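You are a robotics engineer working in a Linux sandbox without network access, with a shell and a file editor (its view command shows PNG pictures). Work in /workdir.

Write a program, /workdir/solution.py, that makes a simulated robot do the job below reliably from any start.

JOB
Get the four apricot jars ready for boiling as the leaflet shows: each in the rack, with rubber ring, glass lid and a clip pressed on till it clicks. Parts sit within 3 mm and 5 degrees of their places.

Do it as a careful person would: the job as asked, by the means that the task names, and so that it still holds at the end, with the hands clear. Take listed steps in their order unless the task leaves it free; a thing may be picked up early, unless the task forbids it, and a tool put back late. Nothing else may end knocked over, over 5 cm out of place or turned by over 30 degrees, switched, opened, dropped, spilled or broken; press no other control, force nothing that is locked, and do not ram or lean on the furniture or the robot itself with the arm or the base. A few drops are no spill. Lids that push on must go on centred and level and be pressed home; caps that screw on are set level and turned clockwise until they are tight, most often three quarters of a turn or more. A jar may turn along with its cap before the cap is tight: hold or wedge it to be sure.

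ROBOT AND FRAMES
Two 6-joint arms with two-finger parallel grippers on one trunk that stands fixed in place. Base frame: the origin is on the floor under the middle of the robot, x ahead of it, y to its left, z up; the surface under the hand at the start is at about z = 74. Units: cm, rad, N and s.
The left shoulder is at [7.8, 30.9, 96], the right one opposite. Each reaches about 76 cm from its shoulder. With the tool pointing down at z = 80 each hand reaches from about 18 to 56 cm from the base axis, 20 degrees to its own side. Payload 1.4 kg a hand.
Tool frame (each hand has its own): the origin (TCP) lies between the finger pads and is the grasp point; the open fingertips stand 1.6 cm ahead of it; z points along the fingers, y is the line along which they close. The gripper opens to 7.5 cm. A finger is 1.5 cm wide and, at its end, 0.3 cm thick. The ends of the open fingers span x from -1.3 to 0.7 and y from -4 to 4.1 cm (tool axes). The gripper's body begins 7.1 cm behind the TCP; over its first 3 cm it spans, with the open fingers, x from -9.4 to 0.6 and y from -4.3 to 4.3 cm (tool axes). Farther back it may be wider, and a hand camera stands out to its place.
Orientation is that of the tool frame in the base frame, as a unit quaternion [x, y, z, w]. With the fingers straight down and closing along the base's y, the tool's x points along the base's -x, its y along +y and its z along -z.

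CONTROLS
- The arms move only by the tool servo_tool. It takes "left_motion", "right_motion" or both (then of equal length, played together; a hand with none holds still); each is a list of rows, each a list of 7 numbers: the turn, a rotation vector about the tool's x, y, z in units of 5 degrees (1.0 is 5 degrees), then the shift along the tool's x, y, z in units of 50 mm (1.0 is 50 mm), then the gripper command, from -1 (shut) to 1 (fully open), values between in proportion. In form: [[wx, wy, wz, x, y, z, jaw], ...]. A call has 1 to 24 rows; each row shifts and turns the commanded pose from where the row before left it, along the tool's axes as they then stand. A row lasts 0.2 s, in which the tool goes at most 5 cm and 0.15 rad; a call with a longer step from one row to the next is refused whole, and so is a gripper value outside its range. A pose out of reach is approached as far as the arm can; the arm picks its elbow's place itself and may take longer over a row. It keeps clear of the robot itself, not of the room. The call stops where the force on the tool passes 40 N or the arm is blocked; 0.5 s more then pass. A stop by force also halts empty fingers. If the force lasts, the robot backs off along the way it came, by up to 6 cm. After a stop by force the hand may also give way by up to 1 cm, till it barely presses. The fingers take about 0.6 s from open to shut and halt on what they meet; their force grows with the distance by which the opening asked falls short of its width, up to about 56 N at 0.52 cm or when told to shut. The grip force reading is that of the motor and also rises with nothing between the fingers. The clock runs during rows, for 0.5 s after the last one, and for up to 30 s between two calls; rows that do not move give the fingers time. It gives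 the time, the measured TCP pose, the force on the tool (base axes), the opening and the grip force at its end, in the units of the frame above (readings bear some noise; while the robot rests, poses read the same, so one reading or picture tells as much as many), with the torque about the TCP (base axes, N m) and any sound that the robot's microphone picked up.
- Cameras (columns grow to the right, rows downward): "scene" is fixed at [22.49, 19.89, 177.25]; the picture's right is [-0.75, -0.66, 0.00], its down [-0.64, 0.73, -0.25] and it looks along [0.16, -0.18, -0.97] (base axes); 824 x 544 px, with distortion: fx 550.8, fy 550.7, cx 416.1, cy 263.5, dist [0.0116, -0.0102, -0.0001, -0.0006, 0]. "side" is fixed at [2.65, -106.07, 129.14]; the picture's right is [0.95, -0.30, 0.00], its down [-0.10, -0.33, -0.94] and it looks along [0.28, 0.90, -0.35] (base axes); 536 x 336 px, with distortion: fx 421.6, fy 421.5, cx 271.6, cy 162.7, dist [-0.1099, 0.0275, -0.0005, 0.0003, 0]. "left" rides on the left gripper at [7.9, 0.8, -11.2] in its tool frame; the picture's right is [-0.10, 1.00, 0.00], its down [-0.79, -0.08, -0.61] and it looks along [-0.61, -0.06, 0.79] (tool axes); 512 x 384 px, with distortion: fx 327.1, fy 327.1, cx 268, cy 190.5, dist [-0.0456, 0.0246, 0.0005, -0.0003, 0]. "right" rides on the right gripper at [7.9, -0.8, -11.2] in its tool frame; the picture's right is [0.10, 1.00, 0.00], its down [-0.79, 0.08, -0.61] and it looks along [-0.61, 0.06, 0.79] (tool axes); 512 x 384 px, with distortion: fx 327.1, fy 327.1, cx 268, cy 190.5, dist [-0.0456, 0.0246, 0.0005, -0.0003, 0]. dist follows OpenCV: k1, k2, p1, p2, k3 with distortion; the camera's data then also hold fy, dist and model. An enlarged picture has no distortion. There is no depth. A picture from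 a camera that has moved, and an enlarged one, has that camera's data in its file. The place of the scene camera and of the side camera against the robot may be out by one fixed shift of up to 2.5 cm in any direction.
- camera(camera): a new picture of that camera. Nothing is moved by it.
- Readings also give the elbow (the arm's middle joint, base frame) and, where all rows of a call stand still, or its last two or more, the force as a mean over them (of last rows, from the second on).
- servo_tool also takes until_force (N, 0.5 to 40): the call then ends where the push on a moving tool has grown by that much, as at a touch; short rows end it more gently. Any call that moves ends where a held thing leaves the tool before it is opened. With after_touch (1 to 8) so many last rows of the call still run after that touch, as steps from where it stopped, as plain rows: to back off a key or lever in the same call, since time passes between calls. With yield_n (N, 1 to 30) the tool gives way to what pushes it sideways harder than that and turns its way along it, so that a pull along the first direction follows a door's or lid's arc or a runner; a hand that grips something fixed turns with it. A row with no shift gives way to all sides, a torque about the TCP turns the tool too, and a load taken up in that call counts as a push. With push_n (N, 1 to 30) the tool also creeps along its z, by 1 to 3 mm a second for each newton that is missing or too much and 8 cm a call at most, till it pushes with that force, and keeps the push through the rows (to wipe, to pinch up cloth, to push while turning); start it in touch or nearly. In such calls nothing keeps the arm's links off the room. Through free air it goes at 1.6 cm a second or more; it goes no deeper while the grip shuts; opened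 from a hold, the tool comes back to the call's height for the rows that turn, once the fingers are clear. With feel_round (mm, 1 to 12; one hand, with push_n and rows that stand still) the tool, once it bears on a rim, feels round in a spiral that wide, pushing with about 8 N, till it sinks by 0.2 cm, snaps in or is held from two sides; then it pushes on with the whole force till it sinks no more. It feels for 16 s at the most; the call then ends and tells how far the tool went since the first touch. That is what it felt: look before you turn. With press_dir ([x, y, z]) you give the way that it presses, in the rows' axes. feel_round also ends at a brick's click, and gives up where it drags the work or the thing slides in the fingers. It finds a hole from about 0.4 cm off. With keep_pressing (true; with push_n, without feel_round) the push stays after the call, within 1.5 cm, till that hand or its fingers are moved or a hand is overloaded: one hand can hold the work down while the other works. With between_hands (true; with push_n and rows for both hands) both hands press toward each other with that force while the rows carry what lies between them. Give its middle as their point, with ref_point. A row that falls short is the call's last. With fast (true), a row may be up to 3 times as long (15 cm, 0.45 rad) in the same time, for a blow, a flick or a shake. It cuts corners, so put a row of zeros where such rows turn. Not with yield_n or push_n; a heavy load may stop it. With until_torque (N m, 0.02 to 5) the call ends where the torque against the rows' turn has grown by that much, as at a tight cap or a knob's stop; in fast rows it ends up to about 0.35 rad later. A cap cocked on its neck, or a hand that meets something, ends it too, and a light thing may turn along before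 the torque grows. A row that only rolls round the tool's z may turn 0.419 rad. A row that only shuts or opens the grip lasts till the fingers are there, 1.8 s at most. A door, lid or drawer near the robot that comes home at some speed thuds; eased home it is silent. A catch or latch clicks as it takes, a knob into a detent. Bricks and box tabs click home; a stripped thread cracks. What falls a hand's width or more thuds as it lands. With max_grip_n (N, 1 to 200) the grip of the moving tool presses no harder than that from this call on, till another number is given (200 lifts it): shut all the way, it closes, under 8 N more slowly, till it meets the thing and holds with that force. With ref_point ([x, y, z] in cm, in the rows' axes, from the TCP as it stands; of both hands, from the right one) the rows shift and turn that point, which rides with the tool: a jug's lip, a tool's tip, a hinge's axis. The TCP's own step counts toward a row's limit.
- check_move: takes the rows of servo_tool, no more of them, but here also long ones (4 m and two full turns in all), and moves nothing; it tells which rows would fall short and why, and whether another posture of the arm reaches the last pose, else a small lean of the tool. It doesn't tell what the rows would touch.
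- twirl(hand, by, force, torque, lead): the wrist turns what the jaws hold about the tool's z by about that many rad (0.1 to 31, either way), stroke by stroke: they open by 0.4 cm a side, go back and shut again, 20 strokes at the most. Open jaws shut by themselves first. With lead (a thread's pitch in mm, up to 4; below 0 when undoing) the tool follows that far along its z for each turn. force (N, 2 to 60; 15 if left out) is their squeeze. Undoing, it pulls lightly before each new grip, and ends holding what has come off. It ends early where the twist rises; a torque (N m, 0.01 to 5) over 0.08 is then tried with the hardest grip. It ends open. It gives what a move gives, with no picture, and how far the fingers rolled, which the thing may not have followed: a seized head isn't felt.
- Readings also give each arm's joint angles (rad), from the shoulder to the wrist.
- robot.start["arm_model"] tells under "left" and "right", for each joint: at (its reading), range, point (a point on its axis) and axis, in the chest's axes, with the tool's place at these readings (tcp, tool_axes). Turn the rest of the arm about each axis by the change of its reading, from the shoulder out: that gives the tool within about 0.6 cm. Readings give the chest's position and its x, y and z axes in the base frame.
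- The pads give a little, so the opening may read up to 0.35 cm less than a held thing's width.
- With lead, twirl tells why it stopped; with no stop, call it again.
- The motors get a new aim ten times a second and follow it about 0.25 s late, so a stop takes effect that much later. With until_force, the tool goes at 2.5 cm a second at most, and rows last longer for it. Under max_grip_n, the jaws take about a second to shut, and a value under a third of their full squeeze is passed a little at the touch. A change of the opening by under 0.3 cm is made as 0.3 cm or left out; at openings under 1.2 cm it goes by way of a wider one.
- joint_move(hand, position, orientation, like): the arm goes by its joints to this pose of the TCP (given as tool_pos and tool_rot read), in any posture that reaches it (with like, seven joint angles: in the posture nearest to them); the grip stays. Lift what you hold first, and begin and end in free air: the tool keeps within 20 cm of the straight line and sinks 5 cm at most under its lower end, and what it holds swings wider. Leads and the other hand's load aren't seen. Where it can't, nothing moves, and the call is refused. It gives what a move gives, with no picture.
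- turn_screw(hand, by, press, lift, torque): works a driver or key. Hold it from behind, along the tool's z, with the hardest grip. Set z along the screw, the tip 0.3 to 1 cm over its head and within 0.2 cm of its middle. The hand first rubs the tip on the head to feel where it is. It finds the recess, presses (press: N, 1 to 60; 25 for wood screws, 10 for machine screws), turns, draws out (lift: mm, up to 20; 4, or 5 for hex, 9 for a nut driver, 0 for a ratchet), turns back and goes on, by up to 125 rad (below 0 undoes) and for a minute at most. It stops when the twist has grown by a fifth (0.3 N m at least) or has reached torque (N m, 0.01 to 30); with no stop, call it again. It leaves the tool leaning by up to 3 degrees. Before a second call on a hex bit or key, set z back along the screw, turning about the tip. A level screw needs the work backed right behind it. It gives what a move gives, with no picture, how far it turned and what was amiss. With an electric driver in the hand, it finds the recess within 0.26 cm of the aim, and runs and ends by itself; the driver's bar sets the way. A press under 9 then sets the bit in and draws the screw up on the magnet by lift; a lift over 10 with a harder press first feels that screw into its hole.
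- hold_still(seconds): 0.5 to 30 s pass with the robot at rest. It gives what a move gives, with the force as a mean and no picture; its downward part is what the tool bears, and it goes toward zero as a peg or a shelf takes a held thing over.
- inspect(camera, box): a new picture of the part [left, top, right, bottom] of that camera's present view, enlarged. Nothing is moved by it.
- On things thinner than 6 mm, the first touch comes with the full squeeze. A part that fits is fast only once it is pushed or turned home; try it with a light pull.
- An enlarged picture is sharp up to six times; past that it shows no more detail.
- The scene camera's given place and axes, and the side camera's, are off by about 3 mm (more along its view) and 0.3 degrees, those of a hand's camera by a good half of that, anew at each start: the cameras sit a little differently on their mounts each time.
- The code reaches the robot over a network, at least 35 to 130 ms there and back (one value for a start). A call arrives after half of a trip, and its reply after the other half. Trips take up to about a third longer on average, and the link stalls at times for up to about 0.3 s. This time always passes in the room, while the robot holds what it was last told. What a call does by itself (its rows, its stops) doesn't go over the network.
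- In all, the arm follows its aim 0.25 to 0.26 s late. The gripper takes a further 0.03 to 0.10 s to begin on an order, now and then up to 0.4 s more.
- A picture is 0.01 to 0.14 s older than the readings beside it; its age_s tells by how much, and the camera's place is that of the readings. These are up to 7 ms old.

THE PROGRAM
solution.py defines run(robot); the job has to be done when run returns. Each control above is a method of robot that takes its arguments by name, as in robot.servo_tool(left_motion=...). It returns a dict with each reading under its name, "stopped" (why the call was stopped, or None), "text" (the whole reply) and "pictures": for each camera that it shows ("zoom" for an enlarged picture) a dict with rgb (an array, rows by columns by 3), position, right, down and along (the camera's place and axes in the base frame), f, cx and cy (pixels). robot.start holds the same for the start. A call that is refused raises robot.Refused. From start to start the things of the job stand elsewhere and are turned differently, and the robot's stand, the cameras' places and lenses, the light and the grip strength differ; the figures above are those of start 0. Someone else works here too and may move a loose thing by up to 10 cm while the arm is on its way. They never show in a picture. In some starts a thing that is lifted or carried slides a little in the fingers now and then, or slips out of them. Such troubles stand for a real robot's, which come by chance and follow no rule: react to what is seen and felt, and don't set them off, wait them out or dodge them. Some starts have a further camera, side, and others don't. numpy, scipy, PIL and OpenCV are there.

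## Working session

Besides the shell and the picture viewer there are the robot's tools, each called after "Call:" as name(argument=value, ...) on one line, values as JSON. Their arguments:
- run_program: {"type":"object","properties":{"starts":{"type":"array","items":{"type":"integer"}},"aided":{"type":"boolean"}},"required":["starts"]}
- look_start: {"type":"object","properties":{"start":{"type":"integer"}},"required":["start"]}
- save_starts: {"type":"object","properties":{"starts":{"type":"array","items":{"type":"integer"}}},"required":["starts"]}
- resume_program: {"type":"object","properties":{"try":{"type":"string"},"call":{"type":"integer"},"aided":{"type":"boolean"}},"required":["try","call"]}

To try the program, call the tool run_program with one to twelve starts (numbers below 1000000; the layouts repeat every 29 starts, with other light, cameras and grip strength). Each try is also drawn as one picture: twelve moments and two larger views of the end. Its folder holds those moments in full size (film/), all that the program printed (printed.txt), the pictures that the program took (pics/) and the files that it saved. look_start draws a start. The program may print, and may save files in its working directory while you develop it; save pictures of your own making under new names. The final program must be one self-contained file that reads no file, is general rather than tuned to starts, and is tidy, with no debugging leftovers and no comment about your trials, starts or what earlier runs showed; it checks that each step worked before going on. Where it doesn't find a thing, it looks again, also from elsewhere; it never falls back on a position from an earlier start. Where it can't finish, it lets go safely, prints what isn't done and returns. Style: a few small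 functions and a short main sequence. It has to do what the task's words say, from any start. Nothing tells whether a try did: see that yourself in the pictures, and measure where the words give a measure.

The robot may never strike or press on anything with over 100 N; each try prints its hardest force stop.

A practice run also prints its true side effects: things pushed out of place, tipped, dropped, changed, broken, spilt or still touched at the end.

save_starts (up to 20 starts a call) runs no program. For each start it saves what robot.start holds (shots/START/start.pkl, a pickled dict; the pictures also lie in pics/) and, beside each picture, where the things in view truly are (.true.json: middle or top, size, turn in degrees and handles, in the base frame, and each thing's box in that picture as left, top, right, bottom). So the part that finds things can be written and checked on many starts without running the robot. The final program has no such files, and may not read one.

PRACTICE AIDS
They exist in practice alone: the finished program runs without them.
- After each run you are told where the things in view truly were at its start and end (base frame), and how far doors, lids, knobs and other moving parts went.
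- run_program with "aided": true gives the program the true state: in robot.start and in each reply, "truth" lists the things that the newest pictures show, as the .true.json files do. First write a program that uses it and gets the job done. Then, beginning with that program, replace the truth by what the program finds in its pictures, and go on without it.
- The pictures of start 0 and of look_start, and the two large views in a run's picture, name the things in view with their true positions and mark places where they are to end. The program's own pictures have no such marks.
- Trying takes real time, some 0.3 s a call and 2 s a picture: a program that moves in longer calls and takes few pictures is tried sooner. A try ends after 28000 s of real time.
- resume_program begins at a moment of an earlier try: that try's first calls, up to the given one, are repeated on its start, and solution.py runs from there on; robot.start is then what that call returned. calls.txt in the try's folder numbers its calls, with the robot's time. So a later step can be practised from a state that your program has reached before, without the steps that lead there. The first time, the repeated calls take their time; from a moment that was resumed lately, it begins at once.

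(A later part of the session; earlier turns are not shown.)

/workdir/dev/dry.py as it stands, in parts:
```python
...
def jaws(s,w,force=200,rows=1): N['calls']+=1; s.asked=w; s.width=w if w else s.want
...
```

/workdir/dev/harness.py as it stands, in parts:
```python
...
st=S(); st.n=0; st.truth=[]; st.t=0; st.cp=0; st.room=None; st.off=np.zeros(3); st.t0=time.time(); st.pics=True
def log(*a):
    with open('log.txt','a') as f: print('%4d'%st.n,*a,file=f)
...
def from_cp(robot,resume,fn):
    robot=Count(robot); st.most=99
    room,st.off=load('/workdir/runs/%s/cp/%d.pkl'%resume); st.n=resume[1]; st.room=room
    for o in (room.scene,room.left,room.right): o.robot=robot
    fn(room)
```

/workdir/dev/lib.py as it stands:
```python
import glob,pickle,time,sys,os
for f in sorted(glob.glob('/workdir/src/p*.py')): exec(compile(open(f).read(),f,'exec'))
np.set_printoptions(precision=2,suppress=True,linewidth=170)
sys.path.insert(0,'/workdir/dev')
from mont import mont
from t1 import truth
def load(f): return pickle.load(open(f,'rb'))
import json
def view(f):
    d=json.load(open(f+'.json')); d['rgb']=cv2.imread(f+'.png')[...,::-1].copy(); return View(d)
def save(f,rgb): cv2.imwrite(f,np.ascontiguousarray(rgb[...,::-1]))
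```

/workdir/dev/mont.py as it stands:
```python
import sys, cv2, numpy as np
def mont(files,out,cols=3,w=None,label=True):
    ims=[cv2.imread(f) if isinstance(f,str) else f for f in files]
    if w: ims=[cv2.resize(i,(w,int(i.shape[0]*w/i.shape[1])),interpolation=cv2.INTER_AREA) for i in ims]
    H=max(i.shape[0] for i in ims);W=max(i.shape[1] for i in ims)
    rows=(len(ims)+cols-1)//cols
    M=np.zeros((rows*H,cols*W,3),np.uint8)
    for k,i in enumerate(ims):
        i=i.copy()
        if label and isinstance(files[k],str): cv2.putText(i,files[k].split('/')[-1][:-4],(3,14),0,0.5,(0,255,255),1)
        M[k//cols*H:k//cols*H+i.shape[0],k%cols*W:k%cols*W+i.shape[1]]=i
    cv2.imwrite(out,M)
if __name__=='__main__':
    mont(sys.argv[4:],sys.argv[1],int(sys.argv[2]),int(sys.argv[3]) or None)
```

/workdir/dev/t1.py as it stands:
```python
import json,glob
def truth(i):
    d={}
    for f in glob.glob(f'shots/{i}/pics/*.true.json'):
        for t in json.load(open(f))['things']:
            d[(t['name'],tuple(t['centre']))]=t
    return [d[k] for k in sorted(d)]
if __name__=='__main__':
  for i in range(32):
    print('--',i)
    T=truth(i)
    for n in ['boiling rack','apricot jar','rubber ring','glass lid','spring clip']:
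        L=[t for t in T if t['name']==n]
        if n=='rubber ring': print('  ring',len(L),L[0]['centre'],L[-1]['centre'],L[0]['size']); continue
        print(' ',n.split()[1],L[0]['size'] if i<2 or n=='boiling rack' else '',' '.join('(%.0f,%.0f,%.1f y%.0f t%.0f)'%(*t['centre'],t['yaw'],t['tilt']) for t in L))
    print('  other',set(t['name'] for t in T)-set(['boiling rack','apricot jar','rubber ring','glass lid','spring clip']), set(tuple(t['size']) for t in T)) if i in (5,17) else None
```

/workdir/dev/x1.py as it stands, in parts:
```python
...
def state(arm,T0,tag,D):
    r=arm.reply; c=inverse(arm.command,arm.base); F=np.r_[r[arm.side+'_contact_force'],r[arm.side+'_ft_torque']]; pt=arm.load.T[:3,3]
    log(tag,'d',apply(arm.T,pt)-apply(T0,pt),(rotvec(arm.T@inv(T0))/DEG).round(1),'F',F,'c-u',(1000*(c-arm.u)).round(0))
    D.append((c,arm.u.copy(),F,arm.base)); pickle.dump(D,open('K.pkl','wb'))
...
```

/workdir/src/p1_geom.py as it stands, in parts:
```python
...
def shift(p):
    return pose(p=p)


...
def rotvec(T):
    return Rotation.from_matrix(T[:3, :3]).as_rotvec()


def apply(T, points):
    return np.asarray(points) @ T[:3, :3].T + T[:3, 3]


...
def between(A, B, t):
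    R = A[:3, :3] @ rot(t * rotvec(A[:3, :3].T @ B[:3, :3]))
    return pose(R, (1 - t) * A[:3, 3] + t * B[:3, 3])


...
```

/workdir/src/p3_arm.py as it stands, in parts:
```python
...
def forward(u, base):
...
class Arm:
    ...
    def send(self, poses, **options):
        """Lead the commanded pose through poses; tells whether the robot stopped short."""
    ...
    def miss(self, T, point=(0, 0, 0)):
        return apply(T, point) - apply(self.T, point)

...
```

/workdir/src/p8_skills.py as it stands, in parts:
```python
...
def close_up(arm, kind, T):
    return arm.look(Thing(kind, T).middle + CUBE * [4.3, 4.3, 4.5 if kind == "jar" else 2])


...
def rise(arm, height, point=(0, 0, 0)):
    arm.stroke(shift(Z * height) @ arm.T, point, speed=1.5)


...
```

```bash
cd /workdir && cat dev/harness.py dev/stub.sh dev/lg.sh dev/x1.py dev/ed.py; cat solution.py; ls runs | tail -8
```

```text
import lib, traceback, copy
from lib import *
G=lib.__dict__
class S: pass
st=S(); st.n=0; st.truth=[]; st.t=0; st.cp=0; st.room=None; st.off=np.zeros(3); st.t0=time.time(); st.pics=True
def log(*a):
    with open('log.txt','a') as f: print('%4d'%st.n,*a,file=f)
class Count:
    def __init__(s,r): s.r=r; s.start=r.start; s.Refused=r.Refused
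    def __getattr__(s,k):
        f=getattr(s.r,k)
        def g(**kw):
            out=f(**kw); st.n+=1; st.t=out.get('t',st.t)
            if out.get('truth') and out.get('pictures'): st.truth=out['truth']
            for l in out.get('text','').split('\n'):
                if l.startswith('heard'): log('   SOUND',l)
                elif k=='servo_tool' and l.strip() and not l.startswith(('t:','left_','right_','chest')) and 'stopped in' not in l and 'joints allow' not in l and 'stops so far' not in l: log('   TEXT',l[:260])
            if out.get('stopped'): log('   STOP',out['stopped'])
            return out
        return g
def bbc(th): return apply(th.T,{'jar':Z*4.2,'clip':-Z*0.87}.get(th.kind,0*Z))
def true_near(kind,p):
    L=[t for t in st.truth if t['name'].split()[-1]==kind]
    t=min(L,key=lambda t:norm(np.array(t['centre'])+st.off-p),default=None)
    return None if t is None or norm(np.array(t['centre'])+st.off-p)>3 else dict(t,p=np.array(t['centre'])+st.off)
def hook(name,after=None,before=None,owner=None):
    f=getattr(owner,name) if owner else G[name]
    def g(*a,**k):
        if before: before(*a,**k)
        r=f(*a,**k)
        if after: after(r,*a,**k)
        return r
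    if owner: setattr(owner,name,g)
    else: G[name]=g
st.hist=[]
def after_search(th,view,kind,*a,**k): st.last=(view,th); st.hist=st.hist[-3:]+[st.last]
hook('search',after_search)
def overlay(tag):
    view,th=st.last; im=np.ascontiguousarray(view.rgb[...,::-1]); p,_=outline(th.kind,apply(inv(th.T),view.T[:3,3]))
    for q in view.project(apply(th.T,p)): cv2.circle(im,tuple(int(c) for c in np.clip(q,-999,2999)*8),7,(0,255,0),-1,cv2.LINE_AA,3)
    os.makedirs('ov',exist_ok=True); cv2.imwrite('ov/%04d_%s.jpg'%(st.n,tag),im)
def after_locate(r,arm,kind,T,*a,**k):
    th=st.last[1]; t=true_near(kind,bbc(th)); who=sys._getframe(2).f_code.co_name; who=sys._getframe(3).f_code.co_name if who in ('g','expect') else who
    log('  see %-10s %-4s s%.2f'%(who,kind,th.score),'d',th.T[:3,3]-T[:3,3],'r%.0f tilt %.1f'%(norm(rotvec(inv(T)@th.T))/DEG,th.tilt/DEG),*(('err',bbc(th)-t['p'],'T',t['tilt']) if t else ()),'' if r else 'NONE')
    overlay(who+'_'+kind); dump(who+'_'+kind,st.last[0],guess=T,found=th.T,tool=arm.T)
hook('locate',after_locate)
st.fits=[]
def after_fit(r,view,*a,**k): st.fits=st.fits[-9:]+[(view,r)]
hook('fit',after_fit)
def dump(tag,view,**k):
    os.makedirs('dump',exist_ok=True); pickle.dump(dict(pic=view.picture,T=view.T,white=view.white,truth=st.truth,off=st.off,**k),open('dump/%04d_%s.pkl'%(st.n,tag),'wb'))
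_cl=G['check_load']
def check_load(arm):
    old=arm.load.T.copy()
    try: _cl(arm)
    finally:
        k=max(range(10),key=lambda k:st.fits[k][1].score+0.03*(k==0)); st.last=st.fits[k]; th=st.last[1]; t=true_near(th.kind,bbc(th)); new=inv(arm.T)@th.T
        log('  load %s #%d s%.2f (%.2f) w%.2f'%(th.kind,k,th.score,st.fits[0][1].score,arm.width),'d',apply(new,SHAPE[th.kind].mean(0))-apply(old,SHAPE[th.kind].mean(0)),'r',(rotvec(new@inv(old))/DEG).round(0),'tilt %.1f'%(th.tilt/DEG),*(('err',bbc(th)-t['p'],'T',t['tilt']) if t else ())); overlay('load_'+th.kind); dump('load_'+th.kind,st.last[0],tool=arm.T,old=old,found=th.T)
G['check_load']=check_load
_tr=G['travel']
def travel(room,arm,goal):
    try: _tr(room,arm,goal)
    except Trouble as e: log('  TRAVEL',e,'goal',goal[:3,3],arm.solve(goal,-0.04),'at',arm.T[:3,3],arm.u); raise
G['travel']=travel
def after_identify(r,room,cam,kinds,spot):
    st.last=max(st.hist[-len(kinds):],key=lambda l:l[1].score); th=st.last[1]; kind=th.kind; t=true_near(kind,bbc(th))
    if not r or th.score<0.3 or (t and (norm(bbc(th)-t['p'])>1.3 or abs(t['tilt']-th.tilt/DEG)>15)): log('  id',kind,r,'s%.2f'%th.score,th.middle,'tilt %.0f'%(th.tilt/DEG),*(('err',bbc(th)-t['p'],t['tilt']) if t else ())); overlay('id_'+kind)
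hook('identify',after_identify,owner=Room)
def after_rack(r,room):
    t=[t for t in st.truth if 'rack' in t['name']]
    if t and not st.off.any(): st.off=np.r_[room.rack[:2,3]-t[0]['centre'][:2],0]
    log('rack',room.rack[:3,3],'%.1f'%(heading(room.rack[:3,0])/DEG),st.off)
hook('find_rack',after_rack,owner=Room)
hook('survey',lambda r,room: log('SURVEY',[(k,len(room.loose(k)),room.missing(k)) for k in KINDS]),owner=Room)
def before_learn(arm,C,W): st.inn=((C@inv(arm.mount))[:3,3]-arm.T[:3,3],rotvec(inv(arm.T)@C@inv(arm.mount))/DEG)
hook('learn',lambda r,arm,C,W: log('  cal',arm.side,arm.T[:3,3].round(0),*st.inn,'fit',np.array([norm(arm.misfit(s,arm.error)) for s in arm.sightings]).round(1)),before_learn,owner=Arm)
hook('find_fingers',lambda r,arm: log('fingers',arm.side,'%.2f'%st.last[1].score,(inv(arm.T)@st.last[1].T)[:3,3]))
def lean_of(T): return 'yaw %.0f lean %.0f'%(heading(T[:3,1])/DEG-90,np.arccos(-T[2,2])/DEG)
hook('plan',lambda m,room,kind,holder: log('PLAN',kind,holder,m.arm.side,m.thing.middle.round(1),'tilt %.0f'%(m.thing.tilt/DEG),lean_of(m.thing.T@m.grip.T),'r%.1f'%m.rating,*(() if m.goal is None else ('to',m.goal[:3,3].round(1),lean_of(m.goal@m.grip.T))),'t %.0f cpu %.0f'%(st.t,time.process_time())))
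hook('plan_meeting',lambda r,room,grip: log('  handover',r[:3,3],lean_of(r),'take lean %.2f'%-grip.T[2,0]))
hook('lower',lambda r,arm,T,point,gate: log('  lowered miss',arm.miss(T,point),(rotvec(T@inv(arm.T))/DEG).round(1),'F',arm.reply[arm.side+'_contact_force']))
hook('take_hold',lambda r,room,arm,thing,grip: log('  hold',arm.side,arm.width,'miss',arm.miss(thing.T@grip.T,grip.pad)))
hook('true_seat',lambda r,room,arm,kind,holder: log('  seat d',r-room.seat(kind,holder)[:3,3]))
def after_press(r,arm): log('  press',r,arm.reply[arm.side+'_contact_force'],arm.width)
hook('press',after_press)
def after_install(r,room,arm,holder):
    th=room.stack(holder)[-1]; t=true_near(th.kind,bbc(th)); j=true_near('jar',room.seat('jar',holder)[:3,3]+Z*4.2)
    if t: log('  DONE',th.kind,'true off',t['p']-bbc(th) if th.kind=='jar' or not j else t['p']-j['p'],'tilt',t['tilt'],'yaw',t['yaw'] if th.kind=='clip' else '')
hook('install',after_install)
def checkpoint(room,*a):
    r=room.scene.robot; objs=(room.scene,room.left,room.right)
    for o in objs: o.robot=None
    c=copy.deepcopy(room)
    for o in objs: o.robot=r
    for o in (c.scene,c.left,c.right): o.wide.rgb=o.wide.rgb[...,:0]; o.wide.picture=dict(o.wide.picture,rgb=o.wide.rgb); o.wide.cache={}
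    os.makedirs('cp',exist_ok=True); pickle.dump((c,st.off),open('cp/%d.pkl'%st.n,'wb'))
hook('advance',before=checkpoint)
st.troubles=0
def _print(*a):
    log('TROUBLE/PRINT',*a); st.troubles+=1
    if st.troubles>st.most: log('END t %.0f cpu %.0f wall %.0f'%(st.t,time.process_time(),time.time()-st.t0)); raise Enough
class Enough(BaseException): pass
G['print']=_print
def run(robot,resume=None,limit=None,most=3):
    st.most=most
    robot=Count(robot)
    if limit:
        f=G['open_steps']; G['open_steps']=lambda room: [s for s in f(room) if limit(s)]
    if resume:
        room,st.off=load('/workdir/runs/%s/cp/%d.pkl'%resume); st.n=resume[1]
        for o in (room.scene,room.left,room.right): o.robot=robot
        if not hasattr(room,'pegs'):
            room.pegs=[]; room.touched=set()
            for t in room.things: t.colour=1.0
        cls=G['Room']; G['Room']=lambda robot: room; G['prepare']=lambda room: G.update(Room=cls)
    try: G['run'](robot)
    except Enough: pass
    except Exception: log(traceback.format_exc()); raise
    finally: log('END t %.0f cpu %.0f wall %.0f'%(st.t,time.process_time(),time.time()-st.t0))
def survey_only(robot):
    robot=Count(robot); st.most=99
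    room=Room(robot)
    for arm in (room.left,room.right): arm.resync(); arm.go(PARK[arm.side])
    room.survey()
    for t in room.things:
        tr=true_near(t.kind,bbc(t)); log(t.kind,t.middle.round(1),'s%.2f c%.2f tilt %.0f'%(t.score,t.colour,t.tilt/DEG),*(('err',(bbc(t)-tr['p']).round(1),tr['tilt']) if tr else ('NOTRUTH',)))
    st.n=0; checkpoint(room)
def at_press(robot,resume,fn):
    """run till the press, checkpoint there, then call fn(room,arm)"""
    def press(arm,*a):
        checkpoint(st.room); fn(st.room,arm,*a); raise Enough
    G['press']=press; hook('advance',before=lambda room,*a: setattr(st,'room',room))
    run(robot,resume=resume,most=1)
def from_cp(robot,resume,fn):
    robot=Count(robot); st.most=99
    room,st.off=load('/workdir/runs/%s/cp/%d.pkl'%resume); st.n=resume[1]; st.room=room
    for o in (room.scene,room.left,room.right): o.robot=robot
    fn(room)
#!/bin/bash
cat > /workdir/solution.py <<F
import os; os.environ['OMP_NUM_THREADS']='1'; os.environ['OPENBLAS_NUM_THREADS']='1'
import sys; sys.path.insert(0,'/workdir/dev')
import harness
def run(robot): harness.$1
F
/workdir/dev/py -c "import solution" && echo stub ok
#!/bin/bash
# lg.sh run start [from-pattern]
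f=/workdir/runs/$1_start$2/log.txt
grep -v "^  File\|^    [a-z~^]\|^     " $f | awk -v p="${3:-.}" 'f||$0~p{f=1;print}' | sed 's/\[ */[/g; s/  */ /g; s/ \]/]/g' | cut -c1-200
from harness import *
import harness
def state(arm,T0,tag,D):
    r=arm.reply; c=inverse(arm.command,arm.base); F=np.r_[r[arm.side+'_contact_force'],r[arm.side+'_ft_torque']]; pt=arm.load.T[:3,3]
    log(tag,'d',apply(arm.T,pt)-apply(T0,pt),(rotvec(arm.T@inv(T0))/DEG).round(1),'F',F,'c-u',(1000*(c-arm.u)).round(0))
    D.append((c,arm.u.copy(),F,arm.base)); pickle.dump(D,open('K.pkl','wb'))
def probe(room,arm,*a):
    T0=arm.T; C0=arm.command; D=[]; state(arm,T0,'start',D); log(arm.u,lean_of(T0))
    for k in range(1,9):
        arm.send([shift(-Z*0.4*k)@C0]*3); state(arm,T0,'down%d'%k,D)
        if 'snap' in arm.reply['text'] or norm(arm.miss(T0,arm.load.T[:3,3])[:2])>0.7: break
    v=close_up(arm,'clip',arm.T@arm.load.T); save('a.png',v.rgb)
    log([t for t in st.truth if 'clip' in t['name']])
def run(robot): at_press(robot,("030_start7",470),probe)
def joints(room):
    arm=room.left; T0=arm.T; C0=shift(-Z*1.6)@arm.command; D=[]; state(arm,T0,'start',D); log(arm.reply['text'])
    arm.send([C0]*3); state(arm,T0,'down',D); c0=inverse(C0,arm.base)
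    for j,d in ((3,0.05),(3,-0.05),(2,0.015),(2,-0.015),(1,0.015),(1,-0.015),(4,0.05),(4,-0.05),(0,0.015),(0,-0.015)):
        arm.send([forward(c0+np.eye(6)[j]*d,arm.base)]*5); state(arm,T0,'j%d %+.3f'%(j,d),D)
def run(robot): from_cp(robot,("034_start7",528),joints)
def sub(f,a,b,n=1):
    f=f if '/' in f else __import__('glob').glob('/workdir/src/%s*.py'%f)[0]
    s=open(f).read(); assert a in s,(f,a); open(f,'w').write(s.replace(a,b,n))
def redo(f,name,new):
    """replace a top-level function (or method if name starts with 4 spaces)"""
    import re
    f=f if '/' in f else __import__('glob').glob('/workdir/src/%s*.py'%f)[0]
    s=open(f).read(); ind=name[:len(name)-len(name.lstrip())]
    a=re.search(r'^%sdef %s\('%(ind,name.strip()),s,re.M).start()
    m=re.search(r'\n\n+(?=%s)'%(r' {0,4}\S' if ind else r'\S'),s[a:])
    b=a+m.start()+1 if m else len(s)
    open(f,'w').write(s[:a]+new.lstrip('\n')+s[b:])
import os; os.environ['OMP_NUM_THREADS']='1'; os.environ['OPENBLAS_NUM_THREADS']='1'
import sys; sys.path.insert(0,'/workdir/dev')
import x1
def run(robot): x1.run(robot)
031_start34
031_start35
031_start36
031_start37
031_start38
032_start7
033_start7
034_start7
```

Call:
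resume_program(try="034_start7", call=528, aided=true)

```text
start 7: the program ran to its end; ended at 735 s after 11 calls; force stops 0; side effects: boil clip2 is still touched; picture: runs/035_start7/film.png
truly, at the start (base frame, cm): boiling rack middle [51.4, 17.1, 76.4], turned -90.0 degrees; apricot jar middle [33.8, 38.7, 79.0], turned -90.0 degrees; rubber ring middle [33.8, 48.5, 75.9], turned -90.0 degrees; glass lid middle [33.8, -0.5, 75.4], turned -90.0 degrees; apricot jar middle [41.6, 38.7, 79.0], turned -90.0 degrees; rubber ring middle [41.6, 48.5, 75.9], turned -90.0 degrees; glass lid middle [41.6, -0.5, 75.4], turned -90.0 degrees; apricot jar middle [49.4, 38.7, 79.0], turned -90.0 degrees; rubber ring middle [49.4, 48.5, 75.9], turned -90.0 degrees; glass lid middle [49.4, -0.5, 75.4], turned -90.0 degrees; apricot jar middle [62.7, 40.1, 78.7], turned -15.0 degrees; rubber ring middle [57.2, 48.5, 75.9], turned -90.0 degrees; glass lid middle [58.3, -4.4, 75.4], turned 5.0 degrees; spring clip middle [40.2, -27.8, 74.8], turned -8.0 degrees; spring clip middle [48.5, -9.1, 75.6], turned -2.0 degrees; spring clip middle [35.6, -20.3, 74.8], turned -70.0 degrees
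truly, at the end (base frame, cm): boiling rack middle [51.4, 17.1, 76.4], turned -90.0 degrees; apricot jar middle [46.3, 12.3, 79.1], turned -125.0 degrees; rubber ring middle [46.5, 22.0, 82.5], turned -107.0 degrees; glass lid middle [56.2, 22.2, 83.3], turned -80.0 degrees; apricot jar middle [56.7, 12.1, 79.3], turned -118.0 degrees; rubber ring middle [46.3, 12.2, 82.5], turned -124.0 degrees; glass lid middle [57.0, 12.2, 83.4], turned -88.0 degrees; apricot jar middle [56.3, 22.1, 79.1], turned -106.0 degrees; rubber ring middle [56.3, 22.1, 82.5], turned -106.0 degrees; glass lid middle [46.4, 22.1, 83.3], turned -137.0 degrees; apricot jar middle [46.4, 22.0, 79.1], turned -30.0 degrees; rubber ring middle [56.9, 12.2, 82.7], turned -129.0 degrees; glass lid middle [46.3, 12.3, 83.3], turned -12.0 degrees; spring clip middle [40.2, -27.8, 74.8], turned -8.0 degrees; spring clip middle [48.4, -9.1, 75.6], turned -2.0 degrees; spring clip middle [57.1, 12.1, 83.4], turned -93.0 degrees
```

```bash
cd /workdir && dev/lg.sh 035 7; dev/lg.sh 034 7 | tail -22
```

```text
 528 start d [0. 0. 0.] [0. 0. -0.] F [-2.2 -0.8 0.4 -0.03 0.03 -0.05] c-u [8. 5. -7. -29. -31. -13.]
 528 t: 718.2
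left_tool_pos: [56.66, 12.1, 84.8]
left_tool_rot: [0.008, 0.963, -0.028, 0.267]
left_contact_force: [-2.2, -0.8, 0.4]
left_ft_torque: [-0.03, 0.03, -0.05]
left_width: 6.54
left_grasp_force: 44.3
left_joint angles: [0.354, 0.796, 0.0, 1.288, 0.527, 1.696, 0.304]
left_elbow: [25.6, 22.78, 114.5]
right_tool_pos: [23.12, -57.31, 100.23]
right_tool_rot: [0.513, 0.839, -0.095, 0.154]
right_contact_force: [-0.7, 1.9, -0.8]
right_ft_torque: [0.06, -0.01, -0.04]
right_width: 3.97
right_grasp_force: 0.1
right_joint angles: [-1.005, 0.024, 0.0, 1.712, 1.042, 1.604, 0.086]
right_elbow: [7.39, -32.19, 122.41]
left joints allow a turn about the tool's z of: [2.443, -1.745]
chest position: [0.0, -0.0, 95.99]
chest axes: [[1.0, 0.0, 0.0], [0.0, 1.0, 0.0], [0.0, 0.0, 1.0]]
 529 down d [0.2 -0.04 -0.11] [0. -0.5 -0.1] F [-0.7 -0.6 4.4 0.05 0.15 -0.05] c-u [8. 22. 21. -67. -29. -16.]
 530 j3 +0.050 d [0.11 -0.03 -0.18] [-0. -0.2 0.] F [0.5 -0.6 5.1 0.06 0.06 -0.04] c-u [8. 21. 21. -20. -30. -14.]
 531 j3 -0.050 d [0.74 -0.19 0.03] [-0.4 -1.9 0.2] F [-1.9 -0.5 4.5 0.03 0.17 -0.03] c-u [8. 23. 18. -89. -26. -13.]
 532 j2 +0.015 d [0.62 -0.17 -0.07] [-0.3 -1.7 0.2] F [0.2 -1.5 8.2 0.02 0.17 -0.04] c-u [8. 22. 30. -40. -25. -12.]
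 533 j2 -0.015 d [0.63 -0.16 -0.04] [-0.3 -1.8 0.2] F [-3.9 0.1 5.1 0.03 0.08 0.] c-u [8. 24. -3. -38. -24. -12.]
 534 j1 +0.015 d [0.6 -0.17 -0.11] [-0.2 -1.7 0.2] F [-2.6 0.1 6.8 0.01 0.11 -0.05] c-u [9. 37. 14. -40. -23. -12.]
 535 j1 -0.015 d [0.61 -0.16 0.01] [-0.2 -1.7 0.2] F [-2.9 -0.4 4.5 0. 0.05 -0.04] c-u [9. 8. 17. -44. -23. -12.]
 536 j4 +0.050 d [0.57 -0.27 -0.06] [-0.6 -1.6 -0.] F [-3.6 0.5 5.6 0.11 0.06 0.01] c-u [9. 25. 11. -36. 19. -12.]
 537 j4 -0.050 d [0.63 -0.05 -0.02] [0.5 -2. 0.7] F [-1.8 -1.3 4.7 -0.01 0.08 -0.07] c-u [12. 24. 13. -40. -55. -8.]
 538 j0 +0.015 d [0.63 -0.03 -0.03] [0.1 -1.8 0.7] F [-3.5 -0.9 3.9 0. 0.08 -0.04] c-u [24. 23. 16. -43. -12. -6.]
 539 j0 -0.015 d [0.47 -0.42 -0.03] [0.1 -1.8 0.4] F [-1.6 -1.4 3.6 0.04 0.12 0.] c-u [2. 24. 14. -42. -12. -5.]
 489 handover [38.46 -1.97 93.63] yaw -14 lean 77 take lean 0.43
 492 load clip #0 s0.33 (0.33) w0.75 d [0.01 -0.01 0.26] r [-1. -2. -0.] tilt 14.6 err [0.42 -0.36 0.13] T 16
 497 see hand_over clip s0.51 d [-0.62 -0.01 -0.25] r3 tilt 17.4 err [-0.12 -0.41 -0.02] T 16 
 503 see hand_over clip s0.47 d [0.02 -0.05 -0.02] r1 tilt 18.0 err [-0.11 -0.46 -0.03] T 16 
 511 lowered miss [-0.02 -0.04 -0.25] [1.4 0.1 -0.2] F [-0.2, -0.7, -0.2]
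 512 hold left 6.54 miss [-0.01 -0.06 -0.25]
 519 load clip #0 s0.40 (0.40) w6.54 d [0.09 -0. -0.14] r [-1. 1. -1.] tilt 5.3 err [0.2 0.15 -0.15] T 5
 520 see true_seat lid s0.45 d [0.38 0.34 -0.23] r1 tilt 0.4 err [0.16 0.12 -0.23] T 0 
 520 seat d [0.38 0.34 -0.23]
 528 lowered miss [0.08 0.03 -0.18] [-1.4 0.8 0.] F [-2.2, -0.8, 0.4]
 528 start d [0. 0. 0.] [0. 0. -0.] F [-2.2 -0.8 0.4 -0.03 0.03 -0.05] c-u [8. 5. -7. -29. -31. -13.]
 528 [-0.35 0.8 1.29 0.53 -0.12 -0.3] yaw -1 lean 28
 529 down1 d [0.02 -0.01 -0.03] [-0. -0. 0.1] F [-0.9 -0.6 0.7 0.01 0.02 -0.05] c-u [8. 8. 2. -42. -31. -11.]
 530 down2 d [0.03 -0.04 -0.06] [-0. -0.1 0.1] F [-1.9 -0.9 1.9 -0.01 0.08 -0.05] c-u [8. 14. 7. -51. -30. -11.]
 531 down3 d [0.06 -0.04 -0.08] [-0. -0.2 0.1] F [-0.8 -0.8 2.3 -0.01 0.07 -0.06] c-u [8. 19. 13. -60. -29. -11.]
 532 down4 d [0.09 -0.06 -0.11] [-0. -0.2 0.1] F [-1.7 -0.4 6. 0.01 0.14 -0.01] c-u [9. 22. 22. -72. -29. -11.]
 533 down5 d [0.12 -0.08 -0.16] [-0.1 -0.4 0.2] F [-1.7 -0.9 7.6 0.04 0.14 0.] c-u [9. 28. 26. -80. -28. -9.]
 534 down6 d [0.19 -0.1 -0.17] [-0.1 -0.5 0.1] F [-1.9 -1.6 9.1 0.05 0.11 -0.01] c-u [9. 33. 33. -89. -30. -11.]
 535 SOUND heard: snap
 535 down7 d [0.12 -0.17 -0.28] [-0.1 -0.5 0.1] F [-3. -0.5 10.8 0.09 0.2 0.01] c-u [10. 39. 34. -96. -29. -10.]
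 536 [{'name': 'spring clip', 'centre': [40.2, -27.8, 74.8], 'size': [6.7, 1.6, 3.2], 'yaw': -8.0, 'tilt': 90, 'foot_top_z': [74.0, 75.6]}, {'name': 'spring clip', 'centre': [48.4, -9.1, 75.6], 'size'
 536 END t 726 cpu 3 wall 170
```

```bash
cd /workdir && cat > tmp/k.py <<'E'
from lib import *
for run in ('034_start7','035_start7'):
    D=pickle.load(open('runs/%s/K.pkl'%run,'rb'))
    for c,u,F,base in D:
        T=forward(u,base); J=np.array([np.r_[(forward(u+np.eye(6)[j]*1e-5,base)[:3,3]-T[:3,3])/100,rotvec(forward(u+np.eye(6)[j]*1e-5,base)@inv(T))]/1e-5 for j in range(6)]).T
        print((1000*(c-u)).round(0),(-J.T@F).round(2))
    print(J.round(2))
E
dev/py tmp/k.py
```

```text
[  8.   5.  -7. -29. -31. -13.] [ 0.85 -0.01 -0.42 -0.39 -0.3   0.01]
[  8.   8.   2. -42. -31. -11.] [ 0.52  0.27  0.02 -0.11 -0.16 -0.02]
[  8.  14.   7. -51. -30. -11.] [ 0.85  0.75  0.12 -0.24 -0.29  0.01]
[  8.  19.  13. -60. -29. -11.] [ 0.61  1.08  0.55  0.03 -0.21 -0.  ]
[  9.  22.  22. -72. -29. -11.] [ 0.52  2.81  1.41  0.05 -0.15  0.03]
[  9.  28.  26. -80. -28.  -9.] [ 0.76  3.65  1.98  0.22 -0.19  0.05]
[  9.  33.  33. -89. -30. -11.] [ 1.17  4.47  2.52  0.4  -0.29  0.07]
[ 10.  39.  34. -96. -29. -10.] [ 0.79  5.08  2.55  0.12 -0.15  0.02]
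[[ 0.18 -0.11 -0.28 -0.21 -0.05  0.  ]
 [ 0.51  0.04  0.1   0.08 -0.16  0.04]
 [ 0.   -0.52 -0.33 -0.09 -0.01 -0.  ]
 [-0.    0.35  0.35  0.35 -0.8   0.52]
 [-0.    0.94  0.94  0.94  0.3  -0.06]
 [ 1.   -0.   -0.   -0.   -0.51 -0.85]]
[  8.   5.  -7. -29. -31. -13.] [ 0.85 -0.01 -0.42 -0.39 -0.3   0.01]
[  8.  22.  21. -67. -29. -16.] [ 0.48  2.08  1.16  0.12 -0.13 -0.02]
[  8.  21.  21. -20. -30. -14.] [ 0.25  2.64  1.8   0.52 -0.02 -0.02]
[  8.  23.  18. -89. -26. -13.] [ 0.63  2.01  0.86 -0.11 -0.19  0.  ]
[  8.  22.  30. -40. -25. -12.] [ 0.77  4.21  2.79  0.75 -0.22  0.05]
[  8.  24.  -3. -38. -24. -12.] [ 0.65  2.17  0.53 -0.45 -0.16  0.  ]
[  9.  37.  14. -40. -23. -12.] [ 0.47  3.17  1.43 -0.04 -0.12 -0.03]
[  9.   8.  17. -44. -23. -12.] [ 0.77  2.02  0.69 -0.22 -0.22  0.  ]
[  9.  25.  11. -36.  19. -12.] [ 0.39  2.44  0.73 -0.38 -0.01 -0.05]
[ 12.  24.  13. -40. -55.  -8.] [ 1.06  2.25  1.14  0.08 -0.32  0.02]
[ 24.  23.  16. -43. -12.  -6.] [ 1.13  1.63  0.35 -0.39 -0.34  0.02]
[  2.  24.  14. -42. -12.  -5.] [ 1.01  1.64  0.78 -0.02 -0.28  0.06]
[[ 0.18 -0.1  -0.28 -0.21 -0.05  0.  ]
 [ 0.51  0.04  0.11  0.08 -0.16  0.04]
 [ 0.   -0.52 -0.33 -0.09 -0.01 -0.  ]
 [-0.    0.36  0.36  0.36 -0.79  0.54]
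 [ 0.    0.93  0.93  0.93  0.3  -0.05]
 [ 1.    0.    0.    0.   -0.53 -0.84]]
```

```bash
cd /workdir && cat >> dev/x1.py <<'E'
def deep(room):
    arm=room.left; T0=arm.T; C0=arm.command; D=[]; state(arm,T0,'start',D); pt=arm.load.T[:3,3]
    for depth in np.arange(0.8,8.5,0.7):
        drift=-arm.miss(T0,pt)
        if arm.send([shift(-Z*depth-drift*[1.5,1.5,0])@C0]*2): log('stopped',arm.reply['text'][:300]); break
        state(arm,T0,'down %.1f'%depth,D)
    close_up(arm,'clip',arm.T@arm.load.T); log([(t['name'],t['centre']) for t in st.truth if abs(t['centre'][0]-56.5)<1.5 and abs(t['centre'][1]-12)<1.5])
    s=arm.command
    arm.send([between(s,C0,t) for t in (0.3,0.6,0.85,1,1)]); state(arm,T0,'back',D)
    close_up(arm,'clip',arm.T@arm.load.T); log([(t['name'],t['centre']) for t in st.truth if abs(t['centre'][0]-56.5)<1.5 and abs(t['centre'][1]-12)<1.5])
    arm.jaws(OPEN,rows=2); state(arm,T0,'open',D)
    rise(arm,5.5,arm.grip.pad); state(arm,T0,'risen',D)
    v=close_up(arm,'clip',T0@arm.load.T); save('a.png',v.rgb); log([(t['name'],t['centre']) for t in st.truth if abs(t['centre'][0]-56.5)<1.5 and abs(t['centre'][1]-12)<1.5])
def run(robot): from_cp(robot,("034_start7",528),deep)
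E
dev/py -c "import solution" && echo ok
```

```text
ok
```

Call:
resume_program(try="034_start7", call=528, aided=true)

```text
start 7: the program ran to its end; ended at 734 s after 18 calls; force stops 0; side effects: none; picture: runs/036_start7/film.png
truly, at the start (base frame, cm): boiling rack middle [51.4, 17.1, 76.4], turned -90.0 degrees; apricot jar middle [33.8, 38.7, 79.0], turned -90.0 degrees; rubber ring middle [33.8, 48.5, 75.9], turned -90.0 degrees; glass lid middle [33.8, -0.5, 75.4], turned -90.0 degrees; apricot jar middle [41.6, 38.7, 79.0], turned -90.0 degrees; rubber ring middle [41.6, 48.5, 75.9], turned -90.0 degrees; glass lid middle [41.6, -0.5, 75.4], turned -90.0 degrees; apricot jar middle [49.4, 38.7, 79.0], turned -90.0 degrees; rubber ring middle [49.4, 48.5, 75.9], turned -90.0 degrees; glass lid middle [49.4, -0.5, 75.4], turned -90.0 degrees; apricot jar middle [62.7, 40.1, 78.7], turned -15.0 degrees; rubber ring middle [57.2, 48.5, 75.9], turned -90.0 degrees; glass lid middle [58.3, -4.4, 75.4], turned 5.0 degrees; spring clip middle [40.2, -27.8, 74.8], turned -8.0 degrees; spring clip middle [48.5, -9.1, 75.6], turned -2.0 degrees; spring clip middle [35.6, -20.3, 74.8], turned -70.0 degrees
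truly, at the end (base frame, cm): boiling rack middle [51.4, 17.1, 76.4], turned -90.0 degrees; apricot jar middle [46.3, 12.3, 79.1], turned -125.0 degrees; rubber ring middle [46.5, 22.0, 82.5], turned -107.0 degrees; glass lid middle [56.2, 22.2, 83.3], turned -80.0 degrees; apricot jar middle [56.3, 12.2, 79.1], turned -134.0 degrees; rubber ring middle [46.3, 12.2, 82.5], turned -124.0 degrees; glass lid middle [56.3, 12.3, 83.3], turned -102.0 degrees; apricot jar middle [56.3, 22.1, 79.1], turned -106.0 degrees; rubber ring middle [56.3, 22.1, 82.5], turned -106.0 degrees; glass lid middle [46.4, 22.1, 83.3], turned -137.0 degrees; apricot jar middle [46.4, 22.0, 79.1], turned -30.0 degrees; rubber ring middle [56.3, 12.2, 82.5], turned -146.0 degrees; glass lid middle [46.3, 12.3, 83.3], turned -12.0 degrees; spring clip middle [40.2, -27.8, 74.8], turned -8.0 degrees; spring clip middle [48.4, -9.1, 75.6], turned -2.0 degrees; spring clip middle [58.0, 12.3, 83.1], turned -91.0 degrees
```

```bash
cd /workdir && dev/lg.sh 036 7
```

```text
 528 start d [0. 0. 0.] [0. 0. -0.] F [-2.2 -0.8 0.4 -0.03 0.03 -0.05] c-u [8. 5. -7. -29. -31. -13.]
 529 down 0.8 d [0.15 -0. -0.02] [0.1 -0.4 0.] F [-0.4 -0.2 1.1 0. 0.06 -0.07] c-u [8. 13. 8. -48. -27. -14.]
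 530 down 1.5 d [0.17 -0.04 -0.17] [-0. -0.5 0.] F [1.3 -0.9 6.2 0.1 0.13 -0.04] c-u [7. 13. 32. -68. -29. -15.]
 531 down 2.2 d [0.19 -0.07 -0.21] [-0.1 -0.9 -0.] F [-0.9 -0.8 9. 0.08 0.17 -0.07] c-u [8. 26. 33. -74. -28. -15.]
 532 down 2.9 d [0.99 -0.04 -0.36] [-0.1 -3.4 0.5] F [-0.6 -0.7 3.8 0.08 0.01 0.04] c-u [9. 35. 24. -35. -9. -14.]
 533 down 3.6 d [1.18 -0.09 -0.39] [-0.4 -6.1 1.] F [0.7 -0.7 8.2 0.23 0.14 -0.03] c-u [4. 30. 46. -5. 4. -17.]
 534 down 4.3 d [1.34 -0.08 -0.5] [-0.7 -7.3 1.3] F [1.5 -0.2 9.8 0.07 0.15 -0.07] c-u [3. 39. 46. 7. 8. -14.]
 535 down 5.0 d [1.69 -0.07 -0.54] [-0.9 -9. 1.9] F [-0.5 -0.8 10.6 0.04 0.09 0.03] c-u [2. 49. 44. 27. 19. -12.]
 536 down 5.7 d [1.88 -0.11 -0.66] [-0.8 -10.6 2.1] F [0.8 -0.3 11.8 0.14 0.15 0.01] c-u [1. 52. 52. 42. 30. -15.]
 537 down 6.4 d [1.98 -0.11 -0.73] [-1. -11.6 2.3] F [-0.6 0.1 13.6 0.32 0.15 0.08] c-u [1. 62. 56. 46. 35. -14.]
 538 down 7.1 d [2.14 -0.08 -0.82] [-1. -12.5 2.6] F [-2.6 0.4 13.8 0.2 0.04 0.03] c-u [2. 73. 54. 52. 44. -15.]
 539 down 7.8 d [2.41 -0.1 -0.93] [-1.3 -13.8 2.8] F [-2. 1. 13.1 0.17 0.1 0.03] c-u [-1. 82. 54. 66. 46. -17.]
 540 down 8.5 d [2.82 -0.1 -1.04] [-1.4 -15.6 3.2] F [2.9 0.9 9.5 0.12 0.27 0.01] c-u [-3. 84. 59. 90. 58. -19.]
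 541 [('apricot jar', [56.7, 12.2, 79.3]), ('glass lid', [57.1, 12.3, 83.5]), ('rubber ring', [57.0, 12.2, 82.7])]
 542 back d [1.09 0.1 1.2] [0.3 -3.7 1.4] F [-3.7 1.3 -0.3 0.02 -0.05 0.03] c-u [10. 26. -16. 16. 6. -4.]
 543 [('apricot jar', [56.3, 12.2, 79.1]), ('glass lid', [56.3, 12.3, 83.3]), ('rubber ring', [56.3, 12.2, 82.5]), ('spring clip', [57.9, 12.4, 84.9])]
 544 open d [0.97 0.19 1.15] [0.4 -3.4 1.4] F [-4.9 0.9 0.4 0. -0.04 -0.01] c-u [9. 26. -16. 9. 5. -4.]
 545 risen d [0.96 0.53 6.38] [-0.2 -6.8 2.1] F [1.8 -0.4 -0.9 -0.03 0. 0.] c-u [7. -33. 5. 3. -14. -10.]
 546 [('apricot jar', [56.3, 12.2, 79.1]), ('glass lid', [56.3, 12.3, 83.3]), ('rubber ring', [56.3, 12.2, 82.5])]
```

View /workdir/runs/036_start7/a.png

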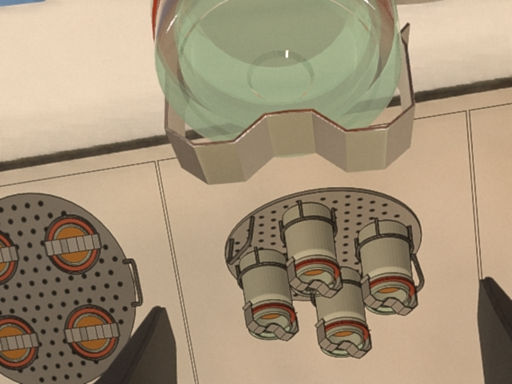

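```bash
cd /workdir && cat >> dev/x1.py <<'E'
def near(): log([(t['name'],t['centre']) for t in st.truth if abs(t['centre'][0]-56.5)<2.5 and abs(t['centre'][1]-12)<1.5])
def jpress(room,K=np.array([80,130,80,10,10,10.])):
    arm=room.left; T0=arm.T; C0=arm.command; D=[]; state(arm,T0,'start',D); pt=arm.load.T[:3,3]; u0=arm.u.copy()
    log(arm.lead)
    c0=u0+(arm.lead[1]+arm.lead[-1])/2
    lever=np.array([apply(forward(u0,arm.base),pt)[2]-apply(forward(u0+np.eye(6)[j]*1e-4,arm.base),pt)[2] for j in range(6)])/1e-2
    log(lever)
    for f in np.arange(3,31,3):
        if arm.send([forward(c0+f*lever/K,arm.base)]*3): log('stopped',arm.reply['text'][:300]); break
        state(arm,T0,'f %.1f'%f,D)
        if f in (9,18,30): close_up(arm,'clip',arm.T@arm.load.T); near()
        if norm(arm.miss(T0,pt)[:2])>1: break
    arm.send([forward(c0+f*t*lever/K,arm.base) for t in (0.7,0.4,0.15,0,0)]); state(arm,T0,'back',D)
    close_up(arm,'clip',arm.T@arm.load.T); near()
    arm.jaws(OPEN,rows=2); state(arm,T0,'open',D)
    rise(arm,5.5,arm.grip.pad); state(arm,T0,'risen',D)
    v=close_up(arm,'clip',T0@arm.load.T); save('a.png',v.rgb); near()
def run(robot): from_cp(robot,("034_start7",528),jpress)
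E
dev/py -c "import solution" && echo ok
```

```text
ok
```

Call:
resume_program(try="034_start7", call=528, aided=true)

```text
start 7: the program ran to its end; ended at 735 s after 17 calls; force stops 0; side effects: none; picture: runs/037_start7/film.png
truly, at the start (base frame, cm): boiling rack middle [51.4, 17.1, 76.4], turned -90.0 degrees; apricot jar middle [33.8, 38.7, 79.0], turned -90.0 degrees; rubber ring middle [33.8, 48.5, 75.9], turned -90.0 degrees; glass lid middle [33.8, -0.5, 75.4], turned -90.0 degrees; apricot jar middle [41.6, 38.7, 79.0], turned -90.0 degrees; rubber ring middle [41.6, 48.5, 75.9], turned -90.0 degrees; glass lid middle [41.6, -0.5, 75.4], turned -90.0 degrees; apricot jar middle [49.4, 38.7, 79.0], turned -90.0 degrees; rubber ring middle [49.4, 48.5, 75.9], turned -90.0 degrees; glass lid middle [49.4, -0.5, 75.4], turned -90.0 degrees; apricot jar middle [62.7, 40.1, 78.7], turned -15.0 degrees; rubber ring middle [57.2, 48.5, 75.9], turned -90.0 degrees; glass lid middle [58.3, -4.4, 75.4], turned 5.0 degrees; spring clip middle [40.2, -27.8, 74.8], turned -8.0 degrees; spring clip middle [48.5, -9.1, 75.6], turned -2.0 degrees; spring clip middle [35.6, -20.3, 74.8], turned -70.0 degrees
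truly, at the end (base frame, cm): boiling rack middle [51.4, 17.1, 76.4], turned -90.0 degrees; apricot jar middle [46.3, 12.3, 79.1], turned -125.0 degrees; rubber ring middle [46.5, 22.0, 82.5], turned -107.0 degrees; glass lid middle [56.2, 22.2, 83.3], turned -80.0 degrees; apricot jar middle [56.4, 12.3, 79.1], turned -120.0 degrees; rubber ring middle [46.3, 12.2, 82.5], turned -124.0 degrees; glass lid middle [56.5, 12.3, 83.3], turned -91.0 degrees; apricot jar middle [56.3, 22.1, 79.1], turned -106.0 degrees; rubber ring middle [56.3, 22.1, 82.5], turned -106.0 degrees; glass lid middle [46.4, 22.1, 83.3], turned -137.0 degrees; apricot jar middle [46.4, 22.0, 79.1], turned -30.0 degrees; rubber ring middle [56.4, 12.3, 82.5], turned -132.0 degrees; glass lid middle [46.3, 12.3, 83.3], turned -12.0 degrees; spring clip middle [40.2, -27.8, 74.8], turned -8.0 degrees; spring clip middle [48.4, -9.1, 75.6], turned -2.0 degrees; spring clip middle [56.4, 12.3, 83.2], turned -93.0 degrees
```

```bash
cd /workdir && dev/lg.sh 037 7
```

```text
 528 start d [0. 0. 0.] [0. 0. -0.] F [-2.2 -0.8 0.4 -0.03 0.03 -0.05] c-u [8. 5. -7. -29. -31. -13.]
 528 {1: array([0.01, 0.03, 0.02, 0.02, 0.01, 0.02]), -1: array([-0. , -0.02, -0.03, -0.03, -0.03, -0.01])}
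 528 [0. 0.52 0.33 0.09 0.01 0.]
 529 f 3.0 d [-0.15 -0.04 -0.11] [0.1 0.4 -0.3] F [-0.9 0.1 0.5 0.03 -0.03 -0.01] c-u [3. 15. 6. 16. -9. -2.]
 530 f 6.0 d [-0.15 -0.03 -0.22] [0.1 0.4 -0.3] F [2.6 -2.1 3.6 0.05 -0.01 0.03] c-u [3. 26. 16. 46. -7. -1.]
 531 f 9.0 d [-0.26 -0.03 -0.31] [0.2 0.6 -0.3] F [0.4 -1.6 4.2 0.1 -0.07 -0.01] c-u [4. 37. 28. 68. -4. 0.]
 532 [('apricot jar', [56.5, 12.3, 79.1]), ('glass lid', [56.5, 12.3, 83.3]), ('rubber ring', [56.5, 12.4, 82.6]), ('spring clip', [56.4, 12.3, 83.3])]
 533 f 12.0 d [-0.34 -0.01 -0.37] [0.2 0.8 -0.3] F [2.8 -1.3 7.5 0.12 -0.09 0.05] c-u [4. 48. 40. 92. -3. 1.]
 534 f 15.0 d [-0.45 -0.02 -0.5] [0.4 1.2 -0.4] F [3.3 -1.7 10.4 0.08 -0.04 0.] c-u [5. 57. 54. 112. -1. 1.]
 535 f 18.0 d [-0.53 -0.03 -0.59] [0.4 1.3 -0.4] F [5.1 -2. 11.8 0.09 0.1 -0.01] c-u [5. 69. 63. 140. 1. 3.]
 536 [('apricot jar', [56.5, 12.3, 79.1]), ('glass lid', [56.5, 12.3, 83.3]), ('rubber ring', [56.5, 12.3, 82.5]), ('spring clip', [56.4, 12.3, 83.2])]
 537 SOUND heard: snap
 537 f 21.0 d [-0.53 -0.04 -0.71] [0.4 1.3 -0.4] F [2.9 -2.8 11.4 0.16 -0.08 -0.08] c-u [6. 80. 73. 170. 3. 3.]
 538 f 24.0 d [-0.74 0.03 -0.94] [0.5 1.6 -0.5] F [5.9 -2.5 14.8 0.21 -0.05 -0.02] c-u [6. 92. 77. 197. 4. 3.]
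 539 f 27.0 d [-0.8 0.01 -1.02] [0.5 1.6 -0.5] F [6.2 -3.2 15.7 0.26 -0.04 -0.08] c-u [7. 105. 85. 228. 7. 4.]
 540 STOP stopped in row 3 (left hand): the arm was blocked; the commanded pose is now the measured one
 540 stopped t: 730.5
left_tool_pos: [56.35, 11.94, 84.49]
left_tool_rot: [0.011, 0.964, -0.027, 0.265]
left_contact_force: [0.4, -0.4, 3.6]
left_mean force: [6.76, -3.49, 17.24]
left_ft_torque: [0.14, 0.14, 0.02]
left_width: 6.56
left_grasp_force: 45.0
left_joint angles: [0.36, 0.794, 0.0, 1.302, 0.52, 1.696, 0
 541 back d [-0.24 -0.04 -0.26] [0.3 0.1 -0.2] F [-3.4 -0.3 -0.1 0.03 0.06 -0.02] c-u [6. 7. -20. 2. -4. 0.]
 542 [('apricot jar', [56.4, 12.3, 79.1]), ('glass lid', [56.4, 12.3, 83.3]), ('rubber ring', [56.4, 12.3, 82.6]), ('spring clip', [56.4, 12.3, 83.2])]
 543 open d [-0.4 0.04 -0.31] [0.4 0.6 -0.2] F [-4. 1.9 0.6 -0.03 -0.07 0.01] c-u [5. 6. -19. -8. -5. 0.]
 544 risen d [-0.56 0.5 4.27] [0.3 -1.8 0.4] F [2.7 -1.5 0. 0.01 -0.02 -0.01] c-u [6. -45. 4. 0. -14. -12.]
 545 [('apricot jar', [56.4, 12.3, 79.1]), ('glass lid', [56.5, 12.3, 83.3]), ('rubber ring', [56.4, 12.3, 82.5]), ('spring clip', [56.4, 12.3, 83.2])]
```

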